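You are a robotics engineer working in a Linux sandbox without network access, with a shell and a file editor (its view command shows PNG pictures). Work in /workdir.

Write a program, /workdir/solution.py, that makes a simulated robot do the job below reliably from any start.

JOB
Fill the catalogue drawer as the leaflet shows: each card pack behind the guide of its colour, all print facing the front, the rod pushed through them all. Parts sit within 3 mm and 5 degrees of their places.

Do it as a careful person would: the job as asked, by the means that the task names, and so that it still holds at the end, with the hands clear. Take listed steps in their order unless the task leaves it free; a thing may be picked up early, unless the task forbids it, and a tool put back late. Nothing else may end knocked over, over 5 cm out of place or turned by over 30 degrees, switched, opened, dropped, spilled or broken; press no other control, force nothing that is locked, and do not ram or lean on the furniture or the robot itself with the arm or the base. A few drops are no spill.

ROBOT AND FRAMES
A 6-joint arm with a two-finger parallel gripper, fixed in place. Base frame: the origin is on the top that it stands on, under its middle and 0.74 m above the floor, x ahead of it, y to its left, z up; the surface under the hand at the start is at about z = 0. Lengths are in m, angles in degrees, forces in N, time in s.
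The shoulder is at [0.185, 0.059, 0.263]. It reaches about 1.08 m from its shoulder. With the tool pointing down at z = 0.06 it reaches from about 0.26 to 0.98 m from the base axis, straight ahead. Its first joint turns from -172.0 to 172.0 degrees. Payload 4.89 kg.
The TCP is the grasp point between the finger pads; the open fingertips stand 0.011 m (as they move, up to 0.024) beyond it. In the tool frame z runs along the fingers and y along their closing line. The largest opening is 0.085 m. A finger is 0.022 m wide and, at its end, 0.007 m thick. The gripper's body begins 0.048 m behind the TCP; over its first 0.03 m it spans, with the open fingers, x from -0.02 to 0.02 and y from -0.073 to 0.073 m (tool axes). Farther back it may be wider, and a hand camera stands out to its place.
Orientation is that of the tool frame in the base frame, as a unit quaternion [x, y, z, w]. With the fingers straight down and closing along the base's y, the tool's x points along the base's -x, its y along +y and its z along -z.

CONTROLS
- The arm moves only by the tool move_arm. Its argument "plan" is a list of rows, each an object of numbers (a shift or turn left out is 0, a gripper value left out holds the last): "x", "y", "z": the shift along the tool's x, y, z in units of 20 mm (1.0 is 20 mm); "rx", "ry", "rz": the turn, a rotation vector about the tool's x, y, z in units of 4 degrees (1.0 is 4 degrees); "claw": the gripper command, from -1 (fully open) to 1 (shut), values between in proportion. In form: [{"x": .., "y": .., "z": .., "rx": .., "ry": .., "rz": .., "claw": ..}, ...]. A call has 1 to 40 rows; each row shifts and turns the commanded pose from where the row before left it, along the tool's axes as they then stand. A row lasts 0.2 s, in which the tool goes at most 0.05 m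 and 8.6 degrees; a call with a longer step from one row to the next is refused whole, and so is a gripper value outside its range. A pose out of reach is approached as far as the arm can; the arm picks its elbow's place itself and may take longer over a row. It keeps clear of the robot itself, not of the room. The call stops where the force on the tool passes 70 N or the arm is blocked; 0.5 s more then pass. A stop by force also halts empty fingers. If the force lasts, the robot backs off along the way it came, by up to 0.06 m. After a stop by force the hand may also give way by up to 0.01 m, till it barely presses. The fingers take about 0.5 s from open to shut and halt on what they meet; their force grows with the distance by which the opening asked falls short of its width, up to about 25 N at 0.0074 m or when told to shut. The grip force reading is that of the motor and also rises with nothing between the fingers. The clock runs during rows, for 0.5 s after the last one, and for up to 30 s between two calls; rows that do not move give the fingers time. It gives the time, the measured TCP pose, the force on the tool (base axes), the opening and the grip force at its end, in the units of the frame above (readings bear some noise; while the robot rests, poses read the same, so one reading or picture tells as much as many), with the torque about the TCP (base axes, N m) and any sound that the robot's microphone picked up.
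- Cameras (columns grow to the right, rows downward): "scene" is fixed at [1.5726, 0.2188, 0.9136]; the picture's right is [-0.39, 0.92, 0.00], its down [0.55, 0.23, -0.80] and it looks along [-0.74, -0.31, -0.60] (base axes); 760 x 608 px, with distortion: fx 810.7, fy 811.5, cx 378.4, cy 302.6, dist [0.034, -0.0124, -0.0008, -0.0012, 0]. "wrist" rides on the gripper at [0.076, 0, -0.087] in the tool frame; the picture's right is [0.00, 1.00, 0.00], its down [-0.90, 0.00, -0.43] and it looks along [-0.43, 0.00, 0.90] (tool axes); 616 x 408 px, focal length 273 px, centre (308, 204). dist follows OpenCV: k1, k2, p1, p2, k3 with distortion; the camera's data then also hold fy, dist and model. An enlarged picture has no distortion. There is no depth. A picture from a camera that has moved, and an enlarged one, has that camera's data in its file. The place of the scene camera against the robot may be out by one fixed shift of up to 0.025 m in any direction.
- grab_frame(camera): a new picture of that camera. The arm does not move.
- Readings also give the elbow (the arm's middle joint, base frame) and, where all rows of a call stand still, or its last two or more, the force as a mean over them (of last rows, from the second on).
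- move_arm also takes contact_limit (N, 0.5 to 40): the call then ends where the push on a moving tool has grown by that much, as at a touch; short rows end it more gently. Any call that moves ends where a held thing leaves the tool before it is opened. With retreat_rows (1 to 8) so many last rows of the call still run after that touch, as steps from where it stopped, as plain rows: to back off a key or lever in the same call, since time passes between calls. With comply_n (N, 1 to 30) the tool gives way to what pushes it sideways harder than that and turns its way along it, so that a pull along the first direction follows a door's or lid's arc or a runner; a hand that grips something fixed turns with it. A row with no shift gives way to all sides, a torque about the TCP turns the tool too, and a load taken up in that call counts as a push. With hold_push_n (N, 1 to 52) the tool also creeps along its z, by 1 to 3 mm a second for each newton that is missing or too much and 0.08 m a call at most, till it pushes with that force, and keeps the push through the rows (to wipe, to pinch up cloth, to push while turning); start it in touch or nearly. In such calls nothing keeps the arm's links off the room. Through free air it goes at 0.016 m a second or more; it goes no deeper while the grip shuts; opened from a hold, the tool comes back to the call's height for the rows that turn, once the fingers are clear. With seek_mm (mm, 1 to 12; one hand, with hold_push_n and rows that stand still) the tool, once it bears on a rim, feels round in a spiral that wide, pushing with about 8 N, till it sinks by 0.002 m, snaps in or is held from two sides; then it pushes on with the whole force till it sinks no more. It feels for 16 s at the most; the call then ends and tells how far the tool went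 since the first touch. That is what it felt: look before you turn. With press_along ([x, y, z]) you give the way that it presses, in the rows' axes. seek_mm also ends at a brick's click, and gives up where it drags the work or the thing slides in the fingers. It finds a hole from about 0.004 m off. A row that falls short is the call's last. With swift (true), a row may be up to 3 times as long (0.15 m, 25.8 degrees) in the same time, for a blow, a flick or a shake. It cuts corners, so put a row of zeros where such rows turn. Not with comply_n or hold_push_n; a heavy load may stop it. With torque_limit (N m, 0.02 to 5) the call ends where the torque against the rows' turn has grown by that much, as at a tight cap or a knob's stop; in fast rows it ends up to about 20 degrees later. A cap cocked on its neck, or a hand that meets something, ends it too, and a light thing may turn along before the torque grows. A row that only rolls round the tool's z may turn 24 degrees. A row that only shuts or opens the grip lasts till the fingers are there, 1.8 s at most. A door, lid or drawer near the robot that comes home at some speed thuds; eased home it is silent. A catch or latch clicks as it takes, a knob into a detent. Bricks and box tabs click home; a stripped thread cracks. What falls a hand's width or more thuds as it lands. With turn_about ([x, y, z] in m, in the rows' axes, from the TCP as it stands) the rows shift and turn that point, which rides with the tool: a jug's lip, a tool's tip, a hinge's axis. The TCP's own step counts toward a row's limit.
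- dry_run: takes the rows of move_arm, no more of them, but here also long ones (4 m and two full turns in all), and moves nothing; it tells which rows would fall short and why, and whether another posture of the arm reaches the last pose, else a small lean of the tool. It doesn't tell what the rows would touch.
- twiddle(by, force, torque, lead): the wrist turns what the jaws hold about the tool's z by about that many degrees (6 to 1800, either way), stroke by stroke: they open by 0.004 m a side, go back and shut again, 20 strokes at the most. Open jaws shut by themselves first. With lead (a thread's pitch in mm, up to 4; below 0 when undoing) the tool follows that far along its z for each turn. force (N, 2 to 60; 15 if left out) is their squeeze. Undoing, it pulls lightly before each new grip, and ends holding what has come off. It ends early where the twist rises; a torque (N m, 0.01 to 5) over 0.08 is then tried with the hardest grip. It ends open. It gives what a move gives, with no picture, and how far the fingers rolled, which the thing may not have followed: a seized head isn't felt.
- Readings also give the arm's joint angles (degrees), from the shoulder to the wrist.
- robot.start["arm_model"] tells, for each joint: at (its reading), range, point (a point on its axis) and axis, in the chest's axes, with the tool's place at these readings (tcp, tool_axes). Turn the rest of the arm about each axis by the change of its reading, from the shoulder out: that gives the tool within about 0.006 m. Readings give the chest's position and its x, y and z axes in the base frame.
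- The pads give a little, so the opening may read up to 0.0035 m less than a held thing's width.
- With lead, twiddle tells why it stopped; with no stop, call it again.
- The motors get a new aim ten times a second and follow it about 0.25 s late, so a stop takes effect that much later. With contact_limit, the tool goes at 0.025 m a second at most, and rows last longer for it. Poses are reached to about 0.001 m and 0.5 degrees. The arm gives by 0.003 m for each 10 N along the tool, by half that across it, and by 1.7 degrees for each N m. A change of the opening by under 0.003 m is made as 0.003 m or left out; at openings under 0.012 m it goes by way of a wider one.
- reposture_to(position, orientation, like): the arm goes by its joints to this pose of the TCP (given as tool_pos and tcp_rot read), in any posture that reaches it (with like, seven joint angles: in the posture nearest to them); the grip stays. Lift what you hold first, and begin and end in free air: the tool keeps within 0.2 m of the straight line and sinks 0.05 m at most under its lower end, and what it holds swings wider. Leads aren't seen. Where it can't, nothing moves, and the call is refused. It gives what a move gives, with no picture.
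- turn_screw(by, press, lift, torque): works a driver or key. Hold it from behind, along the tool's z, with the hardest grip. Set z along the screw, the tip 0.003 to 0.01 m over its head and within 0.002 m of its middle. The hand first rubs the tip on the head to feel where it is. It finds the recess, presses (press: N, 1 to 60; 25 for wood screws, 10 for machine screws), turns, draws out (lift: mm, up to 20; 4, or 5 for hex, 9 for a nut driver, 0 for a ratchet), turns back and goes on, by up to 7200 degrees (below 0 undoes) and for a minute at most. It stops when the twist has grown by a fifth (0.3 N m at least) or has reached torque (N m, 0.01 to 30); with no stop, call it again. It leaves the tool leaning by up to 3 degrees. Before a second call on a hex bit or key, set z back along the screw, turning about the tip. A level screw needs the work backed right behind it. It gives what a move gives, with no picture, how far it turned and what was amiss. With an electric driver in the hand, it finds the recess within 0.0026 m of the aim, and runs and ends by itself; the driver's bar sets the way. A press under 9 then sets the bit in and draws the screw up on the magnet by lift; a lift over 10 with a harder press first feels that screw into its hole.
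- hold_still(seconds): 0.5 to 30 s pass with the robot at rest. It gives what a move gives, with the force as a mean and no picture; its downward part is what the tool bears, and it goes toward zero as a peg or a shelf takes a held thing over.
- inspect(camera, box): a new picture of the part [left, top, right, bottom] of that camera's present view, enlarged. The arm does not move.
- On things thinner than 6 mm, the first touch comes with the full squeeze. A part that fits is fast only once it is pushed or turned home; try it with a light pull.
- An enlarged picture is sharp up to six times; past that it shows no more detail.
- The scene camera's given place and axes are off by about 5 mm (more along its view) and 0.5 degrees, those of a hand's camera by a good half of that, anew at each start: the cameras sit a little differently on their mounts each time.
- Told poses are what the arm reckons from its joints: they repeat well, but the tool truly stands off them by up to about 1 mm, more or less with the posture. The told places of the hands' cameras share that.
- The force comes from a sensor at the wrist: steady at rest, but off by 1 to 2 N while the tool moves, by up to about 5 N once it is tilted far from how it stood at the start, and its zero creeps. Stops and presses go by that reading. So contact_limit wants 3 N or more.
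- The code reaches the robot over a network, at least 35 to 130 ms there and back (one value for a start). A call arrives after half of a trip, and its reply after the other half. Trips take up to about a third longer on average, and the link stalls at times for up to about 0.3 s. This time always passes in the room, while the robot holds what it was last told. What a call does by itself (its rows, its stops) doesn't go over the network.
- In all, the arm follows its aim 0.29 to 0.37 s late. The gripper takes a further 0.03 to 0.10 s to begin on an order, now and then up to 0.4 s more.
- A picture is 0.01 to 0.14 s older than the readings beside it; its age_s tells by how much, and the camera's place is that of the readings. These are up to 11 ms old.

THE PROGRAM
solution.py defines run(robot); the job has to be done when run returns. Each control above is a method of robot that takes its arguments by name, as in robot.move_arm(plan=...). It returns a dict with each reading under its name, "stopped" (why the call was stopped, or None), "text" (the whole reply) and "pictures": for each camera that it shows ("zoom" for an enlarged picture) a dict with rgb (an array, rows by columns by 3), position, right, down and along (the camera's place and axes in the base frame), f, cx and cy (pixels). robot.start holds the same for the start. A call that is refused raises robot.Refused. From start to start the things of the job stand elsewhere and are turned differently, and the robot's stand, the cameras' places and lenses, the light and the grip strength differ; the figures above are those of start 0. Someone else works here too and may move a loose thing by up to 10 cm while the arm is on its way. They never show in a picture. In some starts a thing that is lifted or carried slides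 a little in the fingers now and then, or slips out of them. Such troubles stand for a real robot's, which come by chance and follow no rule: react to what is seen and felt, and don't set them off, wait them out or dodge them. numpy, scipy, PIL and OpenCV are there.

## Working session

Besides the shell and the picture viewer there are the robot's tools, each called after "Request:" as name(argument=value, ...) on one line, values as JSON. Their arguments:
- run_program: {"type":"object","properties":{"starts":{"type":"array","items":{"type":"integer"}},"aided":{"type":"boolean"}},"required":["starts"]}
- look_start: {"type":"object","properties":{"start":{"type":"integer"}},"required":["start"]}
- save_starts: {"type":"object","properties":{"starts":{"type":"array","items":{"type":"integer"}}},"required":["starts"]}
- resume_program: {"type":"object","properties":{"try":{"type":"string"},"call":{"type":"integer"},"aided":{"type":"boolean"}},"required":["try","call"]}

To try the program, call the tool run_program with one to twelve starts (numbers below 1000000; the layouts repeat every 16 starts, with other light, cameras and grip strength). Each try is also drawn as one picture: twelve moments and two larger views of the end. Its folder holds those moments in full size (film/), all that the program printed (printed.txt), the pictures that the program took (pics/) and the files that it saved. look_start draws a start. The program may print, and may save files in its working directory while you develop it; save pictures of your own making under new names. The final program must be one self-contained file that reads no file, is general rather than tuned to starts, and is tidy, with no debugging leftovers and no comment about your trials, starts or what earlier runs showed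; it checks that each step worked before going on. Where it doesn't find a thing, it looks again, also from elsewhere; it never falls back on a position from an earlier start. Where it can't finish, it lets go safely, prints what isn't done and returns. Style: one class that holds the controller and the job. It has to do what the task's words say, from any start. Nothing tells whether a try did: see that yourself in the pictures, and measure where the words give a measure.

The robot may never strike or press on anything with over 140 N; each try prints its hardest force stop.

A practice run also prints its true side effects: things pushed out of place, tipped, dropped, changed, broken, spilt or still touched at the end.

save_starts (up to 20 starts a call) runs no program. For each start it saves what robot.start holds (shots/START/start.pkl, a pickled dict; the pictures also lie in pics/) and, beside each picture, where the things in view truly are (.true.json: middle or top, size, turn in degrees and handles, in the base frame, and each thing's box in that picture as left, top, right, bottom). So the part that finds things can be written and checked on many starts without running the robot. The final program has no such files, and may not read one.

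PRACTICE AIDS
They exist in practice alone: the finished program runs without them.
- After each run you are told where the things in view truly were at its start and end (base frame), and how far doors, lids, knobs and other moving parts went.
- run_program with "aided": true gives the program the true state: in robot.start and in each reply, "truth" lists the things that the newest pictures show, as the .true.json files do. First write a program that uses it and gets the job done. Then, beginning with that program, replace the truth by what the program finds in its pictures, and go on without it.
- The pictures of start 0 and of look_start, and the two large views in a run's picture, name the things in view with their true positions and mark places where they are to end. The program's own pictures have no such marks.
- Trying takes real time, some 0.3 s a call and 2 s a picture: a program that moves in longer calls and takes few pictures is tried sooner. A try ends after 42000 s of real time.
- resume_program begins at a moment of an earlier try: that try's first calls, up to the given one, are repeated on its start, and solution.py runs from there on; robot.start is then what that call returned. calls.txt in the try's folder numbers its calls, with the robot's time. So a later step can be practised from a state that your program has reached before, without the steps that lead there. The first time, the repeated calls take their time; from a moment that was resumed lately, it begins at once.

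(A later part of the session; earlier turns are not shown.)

Request:
run_program(starts=[127,400,401,402,403,404,405,406,407,408,409,411], aided=true)

```text
start 127: the program ran to its end; ended at 1601 s after 871 calls; force stops 0; side effects: none; picture: runs/084_start127/film.png
truly, at the start (base frame, m): catalogue drawer middle [0.511, -0.285, 0.044], turned -180.0 degrees; green card pack middle [0.72, -0.295, 0.038], turned -178.0 degrees; green guide board middle [0.121, -0.311, 0.053], turned -175.0 degrees; pink card pack middle [0.898, -0.218, 0.038], turned 170.0 degrees; pink guide board middle [0.278, -0.269, 0.053], turned -175.0 degrees; yellow card pack middle [0.797, -0.376, 0.038], turned -33.0 degrees; yellow guide board middle [0.283, -0.328, 0.053], turned -175.0 degrees; blue card pack middle [0.842, -0.508, 0.038], turned -50.0 degrees; blue guide board middle [0.119, -0.281, 0.053], turned -175.0 degrees; white card pack middle [0.742, -0.113, 0.038], turned 142.0 degrees; white guide board middle [0.124, -0.341, 0.053], turned -175.0 degrees; orange card pack middle [0.882, -0.293, 0.038], turned 174.0 degrees; orange guide board middle [0.281, -0.298, 0.053], turned -175.0 degrees; brass drawer rod middle [0.314, -0.083, 0.022], turned -176.0 degrees; leaflet middle [0.422, -0.568, 0.133], turned 180.0 degrees; rod cradle middle [0.294, -0.084, 0.013], turned -176.0 degrees
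truly, at the end (base frame, m): catalogue drawer middle [0.505, -0.244, 0.044], turned 164.0 degrees; green card pack middle [0.436, -0.223, 0.044], turned -106.0 degrees; green guide board middle [0.42, -0.22, 0.054], turned -106.0 degrees; pink card pack middle [0.468, -0.233, 0.044], turned -106.0 degrees; pink guide board middle [0.452, -0.229, 0.054], turned -106.0 degrees; yellow card pack middle [0.5, -0.243, 0.044], turned -107.0 degrees; yellow guide board middle [0.483, -0.238, 0.054], turned -106.0 degrees; blue card pack middle [0.531, -0.251, 0.044], turned -106.0 degrees; blue guide board middle [0.516, -0.248, 0.054], turned -106.0 degrees; white card pack middle [0.563, -0.26, 0.044], turned -106.0 degrees; white guide board middle [0.547, -0.257, 0.054], turned -106.0 degrees; orange card pack middle [0.595, -0.269, 0.044], turned -106.0 degrees; orange guide board middle [0.58, -0.265, 0.054], turned -106.0 degrees; brass drawer rod middle [0.495, -0.242, 0.017], turned 164.0 degrees; rod cradle middle [0.294, -0.084, 0.013], turned -176.0 degrees; leaflet middle [0.422, -0.568, 0.133], turned 180.0 degrees
Trying again: the yellow pack met something on its way down.
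Trying again: the yellow guide doesn't go into its grooves.
Trying again: the yellow guide doesn't go into its grooves.
Trying again: the pink guide doesn't go into its grooves.
Trying again: the pink guide doesn't go into its grooves.
Trying again: the pink guide doesn't go into its grooves.
The drawer is filled.

start 400: the program ran to its end; ended at 814 s after 441 calls; force stops 0; side effects: none; picture: runs/084_start400/film.png
truly, at the start (base frame, m): catalogue drawer middle [0.495, -0.215, 0.044], turned 180.0 degrees; green card pack middle [0.719, -0.214, 0.038], turned -180.0 degrees; green guide board middle [0.118, -0.299, 0.053], turned -178.0 degrees; pink card pack middle [0.86, -0.043, 0.038], turned 143.0 degrees; pink guide board middle [0.277, -0.263, 0.053], turned -178.0 degrees; yellow card pack middle [0.746, -0.355, 0.038], turned 166.0 degrees; yellow guide board middle [0.279, -0.323, 0.053], turned -178.0 degrees; blue card pack middle [0.921, -0.413, 0.038], turned 158.0 degrees; blue guide board middle [0.117, -0.269, 0.053], turned -178.0 degrees; white card pack middle [0.573, -0.096, 0.038], turned -11.0 degrees; white guide board middle [0.119, -0.329, 0.053], turned -178.0 degrees; orange card pack middle [0.922, -0.194, 0.038], turned 146.0 degrees; orange guide board middle [0.278, -0.293, 0.053], turned -178.0 degrees; brass drawer rod middle [0.352, -0.052, 0.022], turned 167.0 degrees
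truly, at the end (base frame, m): catalogue drawer middle [0.495, -0.215, 0.044], turned 180.0 degrees; green card pack middle [0.423, -0.214, 0.044], turned -90.0 degrees; green guide board middle [0.407, -0.215, 0.054], turned -90.0 degrees; pink card pack middle [0.455, -0.216, 0.044], turned -90.0 degrees; pink guide board middle [0.44, -0.216, 0.054], turned -90.0 degrees; yellow card pack middle [0.489, -0.215, 0.044], turned -90.0 degrees; yellow guide board middle [0.473, -0.214, 0.054], turned -90.0 degrees; blue card pack middle [0.523, -0.215, 0.044], turned -90.0 degrees; blue guide board middle [0.506, -0.215, 0.054], turned -90.0 degrees; white card pack middle [0.555, -0.215, 0.044], turned -90.0 degrees; white guide board middle [0.539, -0.216, 0.054], turned -90.0 degrees; orange card pack middle [0.589, -0.215, 0.044], turned -90.0 degrees; orange guide board middle [0.572, -0.215, 0.054], turned -90.0 degrees; rod cradle middle [0.332, -0.047, 0.013], turned 167.0 degrees; leaflet middle [0.546, -0.515, 0.133], turned -178.0 degrees; slotted stand middle [0.198, -0.296, 0.011], turned -178.0 degrees
Trying again: the blue pack met something on its way down.
The drawer is filled.

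start 401: the program ran to its end; ended at 859 s after 469 calls; force stops 0; side effects: none; picture: runs/084_start401/film.png
truly, at the start (base frame, m): catalogue drawer middle [0.492, -0.298, 0.044], turned 177.0 degrees; green card pack middle [0.694, -0.292, 0.038], turned 177.0 degrees; green guide board middle [0.116, -0.338, 0.053], turned 178.0 degrees; pink card pack middle [0.916, -0.124, 0.038], turned -147.0 degrees; pink guide board middle [0.277, -0.314, 0.053], turned 178.0 degrees; yellow card pack middle [0.722, -0.377, 0.038], turned 152.0 degrees; yellow guide board middle [0.274, -0.374, 0.053], turned 178.0 degrees; blue card pack middle [0.863, -0.368, 0.038], turned -27.0 degrees; blue guide board middle [0.117, -0.308, 0.053], turned 178.0 degrees; white card pack middle [0.73, -0.165, 0.038], turned -179.0 degrees; white guide board middle [0.114, -0.368, 0.053], turned 178.0 degrees; orange card pack middle [0.857, -0.264, 0.038], turned -160.0 degrees; orange guide board middle [0.275, -0.344, 0.053], turned 178.0 degrees; brass drawer rod middle [0.335, -0.072, 0.022], turned -151.0 degrees; slotted stand middle [0.196, -0.341, 0.011], turned 178.0 degrees; rod cradle middle [0.317, -0.082, 0.013], turned -151.0 degrees
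truly, at the end (base frame, m): catalogue drawer middle [0.49, -0.287, 0.044], turned 172.0 degrees; green card pack middle [0.419, -0.277, 0.044], turned -97.0 degrees; green guide board middle [0.403, -0.276, 0.054], turned -98.0 degrees; pink card pack middle [0.452, -0.282, 0.044], turned -98.0 degrees; pink guide board middle [0.435, -0.28, 0.054], turned -98.0 degrees; yellow card pack middle [0.485, -0.286, 0.044], turned -98.0 degrees; yellow guide board middle [0.467, -0.285, 0.054], turned -98.0 degrees; blue card pack middle [0.517, -0.289, 0.044], turned -97.0 degrees; blue guide board middle [0.501, -0.288, 0.054], turned -97.0 degrees; white card pack middle [0.549, -0.295, 0.044], turned -97.0 degrees; white guide board middle [0.533, -0.293, 0.054], turned -98.0 degrees; orange card pack middle [0.582, -0.299, 0.044], turned -98.0 degrees; orange guide board middle [0.566, -0.298, 0.054], turned -98.0 degrees; leaflet middle [0.567, -0.56, 0.133], turned -177.0 degrees; rod cradle middle [0.317, -0.082, 0.013], turned -151.0 degrees; slotted stand middle [0.196, -0.341, 0.011], turned 178.0 degrees
Trying again: the orange guide slipped out of the fingers.
Trying again: the yellow guide slipped out of the fingers.
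The drawer is filled.

start 402: the program ran to its end; ended at 818 s after 447 calls; force stops 0; side effects: none; picture: runs/084_start402/film.png
truly, at the start (base frame, m): catalogue drawer middle [0.462, -0.297, 0.044], turned 176.0 degrees; green card pack middle [0.677, -0.296, 0.038], turned 165.0 degrees; green guide board middle [0.081, -0.295, 0.053], turned 178.0 degrees; pink card pack middle [0.85, -0.113, 0.038], turned 58.0 degrees; pink guide board middle [0.242, -0.272, 0.053], turned 178.0 degrees; yellow card pack middle [0.667, -0.383, 0.038], turned 178.0 degrees; yellow guide board middle [0.239, -0.332, 0.053], turned 178.0 degrees; blue card pack middle [0.927, -0.363, 0.038], turned 170.0 degrees; blue guide board middle [0.082, -0.265, 0.053], turned 178.0 degrees; white card pack middle [0.681, -0.103, 0.038], turned 162.0 degrees; white guide board middle [0.079, -0.325, 0.053], turned 178.0 degrees; orange card pack middle [0.755, -0.204, 0.038], turned -176.0 degrees; orange guide board middle [0.24, -0.302, 0.053], turned 178.0 degrees; brass drawer rod middle [0.329, -0.045, 0.022], turned -156.0 degrees; rod cradle middle [0.31, -0.053, 0.013], turned -156.0 degrees
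truly, at the end (base frame, m): catalogue drawer middle [0.457, -0.266, 0.044], turned 164.0 degrees; green card pack middle [0.388, -0.245, 0.044], turned -106.0 degrees; green guide board middle [0.373, -0.241, 0.054], turned -107.0 degrees; pink card pack middle [0.419, -0.255, 0.044], turned -107.0 degrees; pink guide board middle [0.404, -0.251, 0.054], turned -106.0 degrees; yellow card pack middle [0.451, -0.264, 0.044], turned -107.0 degrees; yellow guide board middle [0.435, -0.26, 0.054], turned -106.0 degrees; blue card pack middle [0.483, -0.274, 0.044], turned -107.0 degrees; blue guide board middle [0.467, -0.269, 0.054], turned -106.0 degrees; white card pack middle [0.514, -0.283, 0.044], turned -106.0 degrees; white guide board middle [0.499, -0.278, 0.054], turned -106.0 degrees; orange card pack middle [0.547, -0.292, 0.044], turned -107.0 degrees; orange guide board middle [0.53, -0.288, 0.054], turned -106.0 degrees; rod cradle middle [0.311, -0.054, 0.013], turned -156.0 degrees; leaflet middle [0.621, -0.535, 0.133], turned -175.0 degrees; slotted stand middle [0.16, -0.299, 0.011], turned 178.0 degrees
Trying again: the green guide slipped out of the fingers.
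The drawer is filled.

start 403: the program ran to its end; ended at 764 s after 396 calls; force stops 0; side effects: none; picture: runs/084_start403/film.png
truly, at the start (base frame, m): catalogue drawer middle [0.436, -0.288, 0.044], turned -171.0 degrees; green card pack middle [0.669, -0.295, 0.038], turned -179.0 degrees; green guide board middle [0.018, -0.324, 0.053], turned -176.0 degrees; pink card pack middle [0.787, -0.119, 0.038], turned 147.0 degrees; pink guide board middle [0.176, -0.283, 0.053], turned -176.0 degrees; yellow card pack middle [0.636, -0.382, 0.038], turned 125.0 degrees; yellow guide board middle [0.18, -0.343, 0.053], turned -176.0 degrees; blue card pack middle [0.777, -0.443, 0.038], turned 156.0 degrees; blue guide board middle [0.016, -0.294, 0.053], turned -176.0 degrees; white card pack middle [0.51, -0.072, 0.038], turned -144.0 degrees; white guide board middle [0.02, -0.353, 0.053], turned -176.0 degrees; orange card pack middle [0.817, -0.34, 0.038], turned 149.0 degrees; orange guide board middle [0.178, -0.313, 0.053], turned -176.0 degrees; brass drawer rod middle [0.26, -0.132, 0.022], turned -164.0 degrees; leaflet middle [0.461, -0.561, 0.133], turned -178.0 degrees
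truly, at the end (base frame, m): catalogue drawer middle [0.436, -0.319, 0.044], turned -158.0 degrees; green card pack middle [0.369, -0.345, 0.044], turned -69.0 degrees; green guide board middle [0.354, -0.352, 0.054], turned -68.0 degrees; pink card pack middle [0.4, -0.333, 0.044], turned -68.0 degrees; pink guide board middle [0.385, -0.34, 0.054], turned -68.0 degrees; yellow card pack middle [0.43, -0.321, 0.044], turned -68.0 degrees; yellow guide board middle [0.415, -0.328, 0.054], turned -68.0 degrees; blue card pack middle [0.461, -0.308, 0.044], turned -68.0 degrees; blue guide board middle [0.445, -0.314, 0.054], turned -68.0 degrees; white card pack middle [0.492, -0.297, 0.044], turned -69.0 degrees; white guide board middle [0.477, -0.303, 0.054], turned -68.0 degrees; orange card pack middle [0.524, -0.284, 0.044], turned -68.0 degrees; orange guide board middle [0.507, -0.291, 0.054], turned -68.0 degrees; brass drawer rod middle [0.427, -0.323, 0.017], turned -158.0 degrees; rod cradle middle [0.241, -0.138, 0.013], turned -164.0 degrees; leaflet middle [0.461, -0.561, 0.133], turned -178.0 degrees
The drawer is filled.

start 404: the program ran to its end; ended at 867 s after 481 calls; force stops 0; side effects: none; picture: runs/084_start404/film.png
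truly, at the start (base frame, m): catalogue drawer middle [0.5, -0.284, 0.044], turned 177.0 degrees; green card pack middle [0.731, -0.289, 0.038], turned 176.0 degrees; green guide board middle [0.116, -0.293, 0.053], turned 165.0 degrees; pink card pack middle [0.84, -0.071, 0.038], turned -68.0 degrees; pink guide board middle [0.279, -0.307, 0.053], turned 165.0 degrees; yellow card pack middle [0.7, -0.364, 0.038], turned 179.0 degrees; yellow guide board middle [0.263, -0.365, 0.053], turned 165.0 degrees; blue card pack middle [0.853, -0.461, 0.038], turned 18.0 degrees; blue guide board middle [0.124, -0.264, 0.053], turned 165.0 degrees; white card pack middle [0.713, -0.196, 0.038], turned 176.0 degrees; white guide board middle [0.108, -0.322, 0.053], turned 165.0 degrees; orange card pack middle [0.904, -0.247, 0.038], turned -175.0 degrees; orange guide board middle [0.271, -0.336, 0.053], turned 165.0 degrees; brass drawer rod middle [0.334, -0.037, 0.022], turned 157.0 degrees; leaflet middle [0.5, -0.547, 0.133], turned 179.0 degrees; slotted stand middle [0.194, -0.314, 0.011], turned 165.0 degrees
truly, at the end (base frame, m): catalogue drawer middle [0.498, -0.27, 0.044], turned 171.0 degrees; green card pack middle [0.428, -0.258, 0.044], turned -99.0 degrees; green guide board middle [0.41, -0.257, 0.054], turned -99.0 degrees; pink card pack middle [0.46, -0.264, 0.044], turned -99.0 degrees; pink guide board middle [0.443, -0.262, 0.054], turned -99.0 degrees; yellow card pack middle [0.493, -0.269, 0.044], turned -99.0 degrees; yellow guide board middle [0.476, -0.268, 0.054], turned -99.0 degrees; blue card pack middle [0.525, -0.275, 0.044], turned -99.0 degrees; blue guide board middle [0.509, -0.272, 0.054], turned -99.0 degrees; white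 card pack middle [0.558, -0.28, 0.044], turned -99.0 degrees; white guide board middle [0.541, -0.278, 0.054], turned -99.0 degrees; orange card pack middle [0.59, -0.285, 0.044], turned -99.0 degrees; orange guide board middle [0.574, -0.283, 0.054], turned -99.0 degrees; rod cradle middle [0.316, -0.03, 0.013], turned 157.0 degrees; slotted stand middle [0.194, -0.314, 0.011], turned 165.0 degrees; leaflet middle [0.5, -0.547, 0.133], turned 179.0 degrees
Trying again: the blue pack slipped out of the fingers.
The drawer is filled.

start 405: the program ran to its end; ended at 892 s after 454 calls; force stops 0; side effects: none; picture: runs/084_start405/film.png
truly, at the start (base frame, m): catalogue drawer middle [0.486, -0.33, 0.044], turned 175.0 degrees; green card pack middle [0.752, -0.359, 0.038], turned -179.0 degrees; green guide board middle [0.102, -0.348, 0.053], turned 178.0 degrees; pink card pack middle [0.828, -0.147, 0.038], turned -17.0 degrees; pink guide board middle [0.263, -0.324, 0.053], turned 178.0 degrees; yellow card pack middle [0.736, -0.412, 0.038], turned 174.0 degrees; yellow guide board middle [0.261, -0.384, 0.053], turned 178.0 degrees; blue card pack middle [0.888, -0.5, 0.038], turned -178.0 degrees; blue guide board middle [0.103, -0.318, 0.053], turned 178.0 degrees; white card pack middle [0.717, -0.241, 0.038], turned 36.0 degrees; white guide board middle [0.101, -0.378, 0.053], turned 178.0 degrees; orange card pack middle [0.897, -0.324, 0.038], turned 13.0 degrees; orange guide board middle [0.262, -0.354, 0.053], turned 178.0 degrees; brass drawer rod middle [0.369, -0.134, 0.022], turned 158.0 degrees; slotted stand middle [0.182, -0.351, 0.011], turned 178.0 degrees
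truly, at the end (base frame, m): catalogue drawer middle [0.483, -0.309, 0.044], turned 167.0 degrees; green card pack middle [0.413, -0.291, 0.044], turned -103.0 degrees; green guide board middle [0.397, -0.289, 0.054], turned -103.0 degrees; pink card pack middle [0.445, -0.3, 0.044], turned -103.0 degrees; pink guide board middle [0.429, -0.297, 0.054], turned -103.0 degrees; yellow card pack middle [0.477, -0.308, 0.044], turned -103.0 degrees; yellow guide board middle [0.461, -0.304, 0.054], turned -103.0 degrees; blue card pack middle [0.51, -0.316, 0.044], turned -104.0 degrees; blue guide board middle [0.493, -0.311, 0.054], turned -103.0 degrees; white card pack middle [0.541, -0.323, 0.044], turned -103.0 degrees; white guide board middle [0.526, -0.32, 0.054], turned -103.0 degrees; orange card pack middle [0.574, -0.33, 0.044], turned -104.0 degrees; orange guide board middle [0.557, -0.327, 0.054], turned -103.0 degrees; rod cradle middle [0.35, -0.127, 0.013], turned 158.0 degrees; leaflet middle [0.483, -0.601, 0.133], turned -179.0 degrees; slotted stand middle [0.182, -0.351, 0.011], turned 178.0 degrees
Trying again: the orange pack slipped out of the fingers.
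The drawer is filled.

start 406: the program ran to its end; ended at 725 s after 400 calls; force stops 0; side effects: none; picture: runs/084_start406/film.png
truly, at the start (base frame, m): catalogue drawer middle [0.462, -0.324, 0.044], turned 153.0 degrees; green card pack middle [0.733, -0.283, 0.038], turned -178.0 degrees; green guide board middle [0.057, -0.279, 0.053], turned 165.0 degrees; pink card pack middle [0.9, -0.142, 0.038], turned -146.0 degrees; pink guide board middle [0.219, -0.292, 0.053], turned 165.0 degrees; yellow card pack middle [0.724, -0.38, 0.038], turned 17.0 degrees; yellow guide board middle [0.203, -0.35, 0.053], turned 165.0 degrees; blue card pack middle [0.92, -0.353, 0.038], turned 173.0 degrees; blue guide board middle [0.065, -0.25, 0.053], turned 165.0 degrees; white card pack middle [0.642, -0.118, 0.038], turned -178.0 degrees; white guide board middle [0.049, -0.308, 0.053], turned 165.0 degrees; orange card pack middle [0.87, -0.235, 0.038], turned -175.0 degrees; orange guide board middle [0.211, -0.321, 0.053], turned 165.0 degrees; brass drawer rod middle [0.298, -0.065, 0.022], turned 162.0 degrees; slotted stand middle [0.134, -0.3, 0.011], turned 165.0 degrees; leaflet middle [0.54, -0.569, 0.133], turned 180.0 degrees
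truly, at the end (base frame, m): catalogue drawer middle [0.462, -0.324, 0.044], turned 153.0 degrees; green card pack middle [0.397, -0.291, 0.044], turned -117.0 degrees; green guide board middle [0.383, -0.284, 0.054], turned -116.0 degrees; pink card pack middle [0.427, -0.307, 0.044], turned -117.0 degrees; pink guide board middle [0.411, -0.3, 0.054], turned -117.0 degrees; yellow card pack middle [0.456, -0.321, 0.044], turned -117.0 degrees; yellow guide board middle [0.441, -0.314, 0.054], turned -117.0 degrees; blue card pack middle [0.486, -0.338, 0.044], turned -116.0 degrees; blue guide board middle [0.471, -0.329, 0.054], turned -117.0 degrees; white card pack middle [0.516, -0.351, 0.044], turned -117.0 degrees; white guide board middle [0.5, -0.344, 0.054], turned -117.0 degrees; orange card pack middle [0.544, -0.365, 0.044], turned -117.0 degrees; orange guide board middle [0.53, -0.359, 0.054], turned -117.0 degrees; leaflet middle [0.54, -0.569, 0.133], turned 180.0 degrees; rod cradle middle [0.279, -0.058, 0.013], turned 162.0 degrees; slotted stand middle [0.134, -0.3, 0.011], turned 165.0 degrees
The drawer is filled.

start 407: the program ran to its end; ended at 861 s after 462 calls; force stops 0; side effects: none; picture: runs/084_start407/film.png
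truly, at the start (base frame, m): catalogue drawer middle [0.461, -0.358, 0.044], turned 179.0 degrees; green card pack middle [0.704, -0.363, 0.038], turned -164.0 degrees; green guide board middle [0.075, -0.402, 0.053], turned 164.0 degrees; pink card pack middle [0.823, -0.171, 0.038], turned -177.0 degrees; pink guide board middle [0.237, -0.416, 0.053], turned 164.0 degrees; yellow card pack middle [0.676, -0.459, 0.038], turned -172.0 degrees; yellow guide board middle [0.221, -0.474, 0.053], turned 164.0 degrees; blue card pack middle [0.855, -0.474, 0.038], turned 159.0 degrees; blue guide board middle [0.083, -0.373, 0.053], turned 164.0 degrees; white card pack middle [0.631, -0.18, 0.038], turned -156.0 degrees; white guide board middle [0.067, -0.431, 0.053], turned 164.0 degrees; orange card pack middle [0.851, -0.256, 0.038], turned -158.0 degrees; orange guide board middle [0.229, -0.445, 0.053], turned 164.0 degrees; brass drawer rod middle [0.288, -0.117, 0.022], turned -172.0 degrees; rod cradle middle [0.268, -0.119, 0.013], turned -172.0 degrees
truly, at the end (base frame, m): catalogue drawer middle [0.459, -0.35, 0.044], turned 175.0 degrees; green card pack middle [0.388, -0.343, 0.044], turned -95.0 degrees; green guide board middle [0.372, -0.342, 0.054], turned -95.0 degrees; pink card pack middle [0.419, -0.347, 0.044], turned -95.0 degrees; pink guide board middle [0.405, -0.346, 0.054], turned -95.0 degrees; yellow card pack middle [0.454, -0.35, 0.044], turned -94.0 degrees; yellow guide board middle [0.437, -0.349, 0.054], turned -94.0 degrees; blue card pack middle [0.485, -0.353, 0.044], turned -95.0 degrees; blue guide board middle [0.47, -0.35, 0.054], turned -95.0 degrees; white card pack middle [0.518, -0.355, 0.044], turned -94.0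 degrees; white guide board middle [0.503, -0.353, 0.054], turned -95.0 degrees; orange card pack middle [0.552, -0.357, 0.044], turned -95.0 degrees; orange guide board middle [0.535, -0.356, 0.054], turned -95.0 degrees; rod cradle middle [0.268, -0.119, 0.013], turned -172.0 degrees; leaflet middle [0.555, -0.606, 0.133], turned -178.0 degrees; slotted stand middle [0.152, -0.423, 0.011], turned 164.0 degrees
Trying again: the green pack slipped out of the fingers.
Trying again: the green pack slipped out of the fingers.
The drawer is filled.

start 408: the program ran to its end; ended at 714 s after 405 calls; force stops 0; side effects: none; picture: runs/084_start408/film.png
truly, at the start (base frame, m): catalogue drawer middle [0.434, -0.346, 0.044], turned -168.0 degrees; green card pack middle [0.65, -0.328, 0.038], turned -177.0 degrees; green guide board middle [0.002, -0.33, 0.053], turned -177.0 degrees; pink card pack middle [0.776, -0.162, 0.038], turned -168.0 degrees; pink guide board middle [0.16, -0.291, 0.053], turned -177.0 degrees; yellow card pack middle [0.712, -0.427, 0.038], turned -81.0 degrees; yellow guide board middle [0.163, -0.351, 0.053], turned -177.0 degrees; blue card pack middle [0.835, -0.456, 0.038], turned 167.0 degrees; blue guide board middle [0.0, -0.3, 0.053], turned -177.0 degrees; white card pack middle [0.574, -0.146, 0.038], turned 146.0 degrees; white guide board middle [0.003, -0.36, 0.053], turned -177.0 degrees; orange card pack middle [0.856, -0.263, 0.038], turned -161.0 degrees; orange guide board middle [0.161, -0.321, 0.053], turned -177.0 degrees; brass drawer rod middle [0.332, -0.07, 0.022], turned 168.0 degrees; slotted stand middle [0.082, -0.325, 0.011], turned -177.0 degrees; leaflet middle [0.489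, -0.61, 0.133], turned 178.0 degrees
truly, at the end (base frame, m): catalogue drawer middle [0.434, -0.351, 0.044], turned -166.0 degrees; green card pack middle [0.364, -0.367, 0.044], turned -76.0 degrees; green guide board middle [0.348, -0.371, 0.054], turned -76.0 degrees; pink card pack middle [0.396, -0.36, 0.044], turned -77.0 degrees; pink guide board middle [0.38, -0.364, 0.054], turned -76.0 degrees; yellow card pack middle [0.428, -0.352, 0.044], turned -76.0 degrees; yellow guide board middle [0.412, -0.356, 0.054], turned -76.0 degrees; blue card pack middle [0.461, -0.345, 0.044], turned -76.0 degrees; blue guide board middle [0.445, -0.347, 0.054], turned -76.0 degrees; white card pack middle [0.493, -0.336, 0.044], turned -77.0 degrees; white guide board middle [0.477, -0.341, 0.054], turned -76.0 degrees; orange card pack middle [0.524, -0.329, 0.044], turned -76.0 degrees; orange guide board middle [0.509, -0.333, 0.054], turned -76.0 degrees; brass drawer rod middle [0.424, -0.352, 0.017], turned -166.0 degrees; rod cradle middle [0.313, -0.065, 0.013], turned 168.0 degrees; leaflet middle [0.489, -0.61, 0.133], turned 178.0 degrees
The drawer is filled.

start 409: the program ran to its end; ended at 752 s after 400 calls; force stops 0; side effects: none; picture: runs/084_start409/film.png
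truly, at the start (base frame, m): catalogue drawer middle [0.504, -0.377, 0.044], turned -171.0 degrees; green card pack middle [0.721, -0.361, 0.038], turned 172.0 degrees; green guide board middle [0.071, -0.43, 0.053], turned -179.0 degrees; pink card pack middle [0.795, -0.24, 0.038], turned 80.0 degrees; pink guide board middle [0.23, -0.397, 0.053], turned -179.0 degrees; yellow card pack middle [0.736, -0.444, 0.038], turned -176.0 degrees; yellow guide board middle [0.232, -0.457, 0.053], turned -179.0 degrees; blue card pack middle [0.886, -0.491, 0.038], turned -145.0 degrees; blue guide board middle [0.071, -0.4, 0.053], turned -179.0 degrees; white card pack middle [0.656, -0.156, 0.038], turned 66.0 degrees; white guide board middle [0.072, -0.46, 0.053], turned -179.0 degrees; orange card pack middle [0.902, -0.301, 0.038], turned -175.0 degrees; orange guide board middle [0.231, -0.427, 0.053], turned -179.0 degrees; brass drawer rod middle [0.318, -0.146, 0.022], turned -168.0 degrees; rod cradle middle [0.299, -0.15, 0.013], turned -168.0 degrees; leaflet middle [0.55, -0.618, 0.133], turned 179.0 degrees
truly, at the end (base frame, m): catalogue drawer middle [0.493, -0.28, 0.044], turned -170.0 degrees; green card pack middle [0.422, -0.292, 0.044], turned -80.0 degrees; green guide board middle [0.407, -0.295, 0.054], turned -80.0 degrees; pink card pack middle [0.456, -0.286, 0.044], turned -79.0 degrees; pink guide board middle [0.439, -0.291, 0.054], turned -80.0 degrees; yellow card pack middle [0.488, -0.281, 0.044], turned -79.0 degrees; yellow guide board middle [0.471, -0.285, 0.054], turned -80.0 degrees; blue card pack middle [0.521, -0.276, 0.044], turned -79.0 degrees; blue guide board middle [0.504, -0.277, 0.054], turned -80.0 degrees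; white card pack middle [0.553, -0.269, 0.044], turned -80.0 degrees; white guide board middle [0.536, -0.273, 0.054], turned -80.0 degrees; orange card pack middle [0.585, -0.264, 0.044], turned -80.0 degrees; orange guide board middle [0.568, -0.267, 0.054], turned -80.0 degrees; rod cradle middle [0.299, -0.15, 0.013], turned -168.0 degrees; leaflet middle [0.55, -0.618, 0.133], turned 179.0 degrees; slotted stand middle [0.151, -0.428, 0.011], turned -179.0 degrees
While making room for the rod: the drawer isn't where it was.
The drawer is filled.

start 411: the program ran to its end; ended at 812 s after 440 calls; force stops 0; side effects: none; picture: runs/084_start411/film.png
truly, at the start (base frame, m): catalogue drawer middle [0.436, -0.365, 0.044], turned -179.0 degrees; green card pack middle [0.661, -0.366, 0.038], turned 175.0 degrees; green guide board middle [0.031, -0.438, 0.053], turned -177.0 degrees; pink card pack middle [0.811, -0.204, 0.038], turned -154.0 degrees; pink guide board middle [0.189, -0.399, 0.053], turned -177.0 degrees; yellow card pack middle [0.641, -0.413, 0.038], turned -180.0 degrees; yellow guide board middle [0.193, -0.459, 0.053], turned -177.0 degrees; blue card pack middle [0.831, -0.478, 0.038], turned 165.0 degrees; blue guide board middle [0.03, -0.408, 0.053], turned -177.0 degrees; white card pack middle [0.553, -0.175, 0.038], turned 82.0 degrees; white guide board middle [0.033, -0.468, 0.053], turned -177.0 degrees; orange card pack middle [0.849, -0.335, 0.038], turned 32.0 degrees; orange guide board middle [0.191, -0.429, 0.053], turned -177.0 degrees; brass drawer rod middle [0.269, -0.227, 0.022], turned 173.0 degrees; slotted stand middle [0.111, -0.433, 0.011], turned -177.0 degrees; rod cradle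 middle [0.249, -0.224, 0.013], turned 173.0 degrees
truly, at the end (base frame, m): catalogue drawer middle [0.434, -0.354, 0.044], turned 177.0 degrees; green card pack middle [0.362, -0.349, 0.044], turned -94.0 degrees; green guide board middle [0.346, -0.348, 0.054], turned -93.0 degrees; pink card pack middle [0.395, -0.352, 0.044], turned -93.0 degrees; pink guide board middle [0.378, -0.351, 0.054], turned -93.0 degrees; yellow card pack middle [0.428, -0.354, 0.044], turned -93.0 degrees; yellow guide board middle [0.411, -0.353, 0.054], turned -93.0 degrees; blue card pack middle [0.461, -0.357, 0.044], turned -93.0 degrees; blue guide board middle [0.444, -0.356, 0.054], turned -93.0 degrees; white card pack middle [0.493, -0.357, 0.044], turned -94.0 degrees; white guide board middle [0.477, -0.357, 0.054], turned -93.0 degrees; orange card pack middle [0.527, -0.359, 0.044], turned -93.0 degrees; orange guide board middle [0.51, -0.359, 0.054], turned -93.0 degrees; rod cradle middle [0.249, -0.224, 0.013], turned 173.0 degrees; leaflet middle [0.535, -0.58, 0.133], turned -178.0 degrees; slotted stand middle [0.111, -0.433, 0.011], turned -177.0 degrees
Trying again: the blue guide slipped out of the fingers.
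Trying again: the rod doesn't go into its hole.
The drawer is filled.
```

```bash
cd /workdir; grep WORST runs/084_*/log.txt | cut -c1-200; ls runs | tail -15; wc -l src/*.py
```

```text
runs/084_start127/log.txt:WORST orange guide [-0.48  1.38 -0.5  -0.  ] yaw 1.0
runs/084_start400/log.txt:WORST pink pack [ 1.14 -1.    0.    0.2 ] yaw 0.2
runs/084_start401/log.txt:WORST blue pack [-1.61  0.03  0.    0.65] yaw 0.65
runs/084_start402/log.txt:WORST green guide [-0.28  0.86 -0.5  -0.61] yaw 0.61
runs/084_start403/log.txt:WORST orange pack [0.1  1.7  0.   0.25] yaw 0.75
runs/084_start404/log.txt:WORST yellow guide [ 1.42  0.45 -0.5  -0.13] yaw 0.13
runs/084_start405/log.txt:WORST white guide [ 0.65  0.88 -0.5   0.51] yaw 0.51
runs/084_start406/log.txt:WORST blue pack [1.74 0.73 0.   0.66] yaw 0.66
runs/084_start407/log.txt:WORST green guide [-1.08  1.14 -0.5  -0.45] yaw 0.55
runs/084_start408/log.txt:WORST blue guide [-1.28  1.13 -0.5   0.28] yaw 0.72
runs/084_start409/log.txt:WORST pink pack [-0.76  1.52  0.    0.63] yaw 0.63
runs/084_start411/log.txt:WORST blue guide [ 1.42 -0.4  -0.5   0.29] yaw 0.71
083_start444
083_start458
083_start469
084_start127
084_start400
084_start401
084_start402
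084_start403
084_start404
084_start405
084_start406
084_start407
084_start408
084_start409
084_start411
   837 src/a.py
   264 src/b.py
   243 src/c.py
   145 src/d.py
   300 src/e.py
  1789 src/main.py
  3578 total
```

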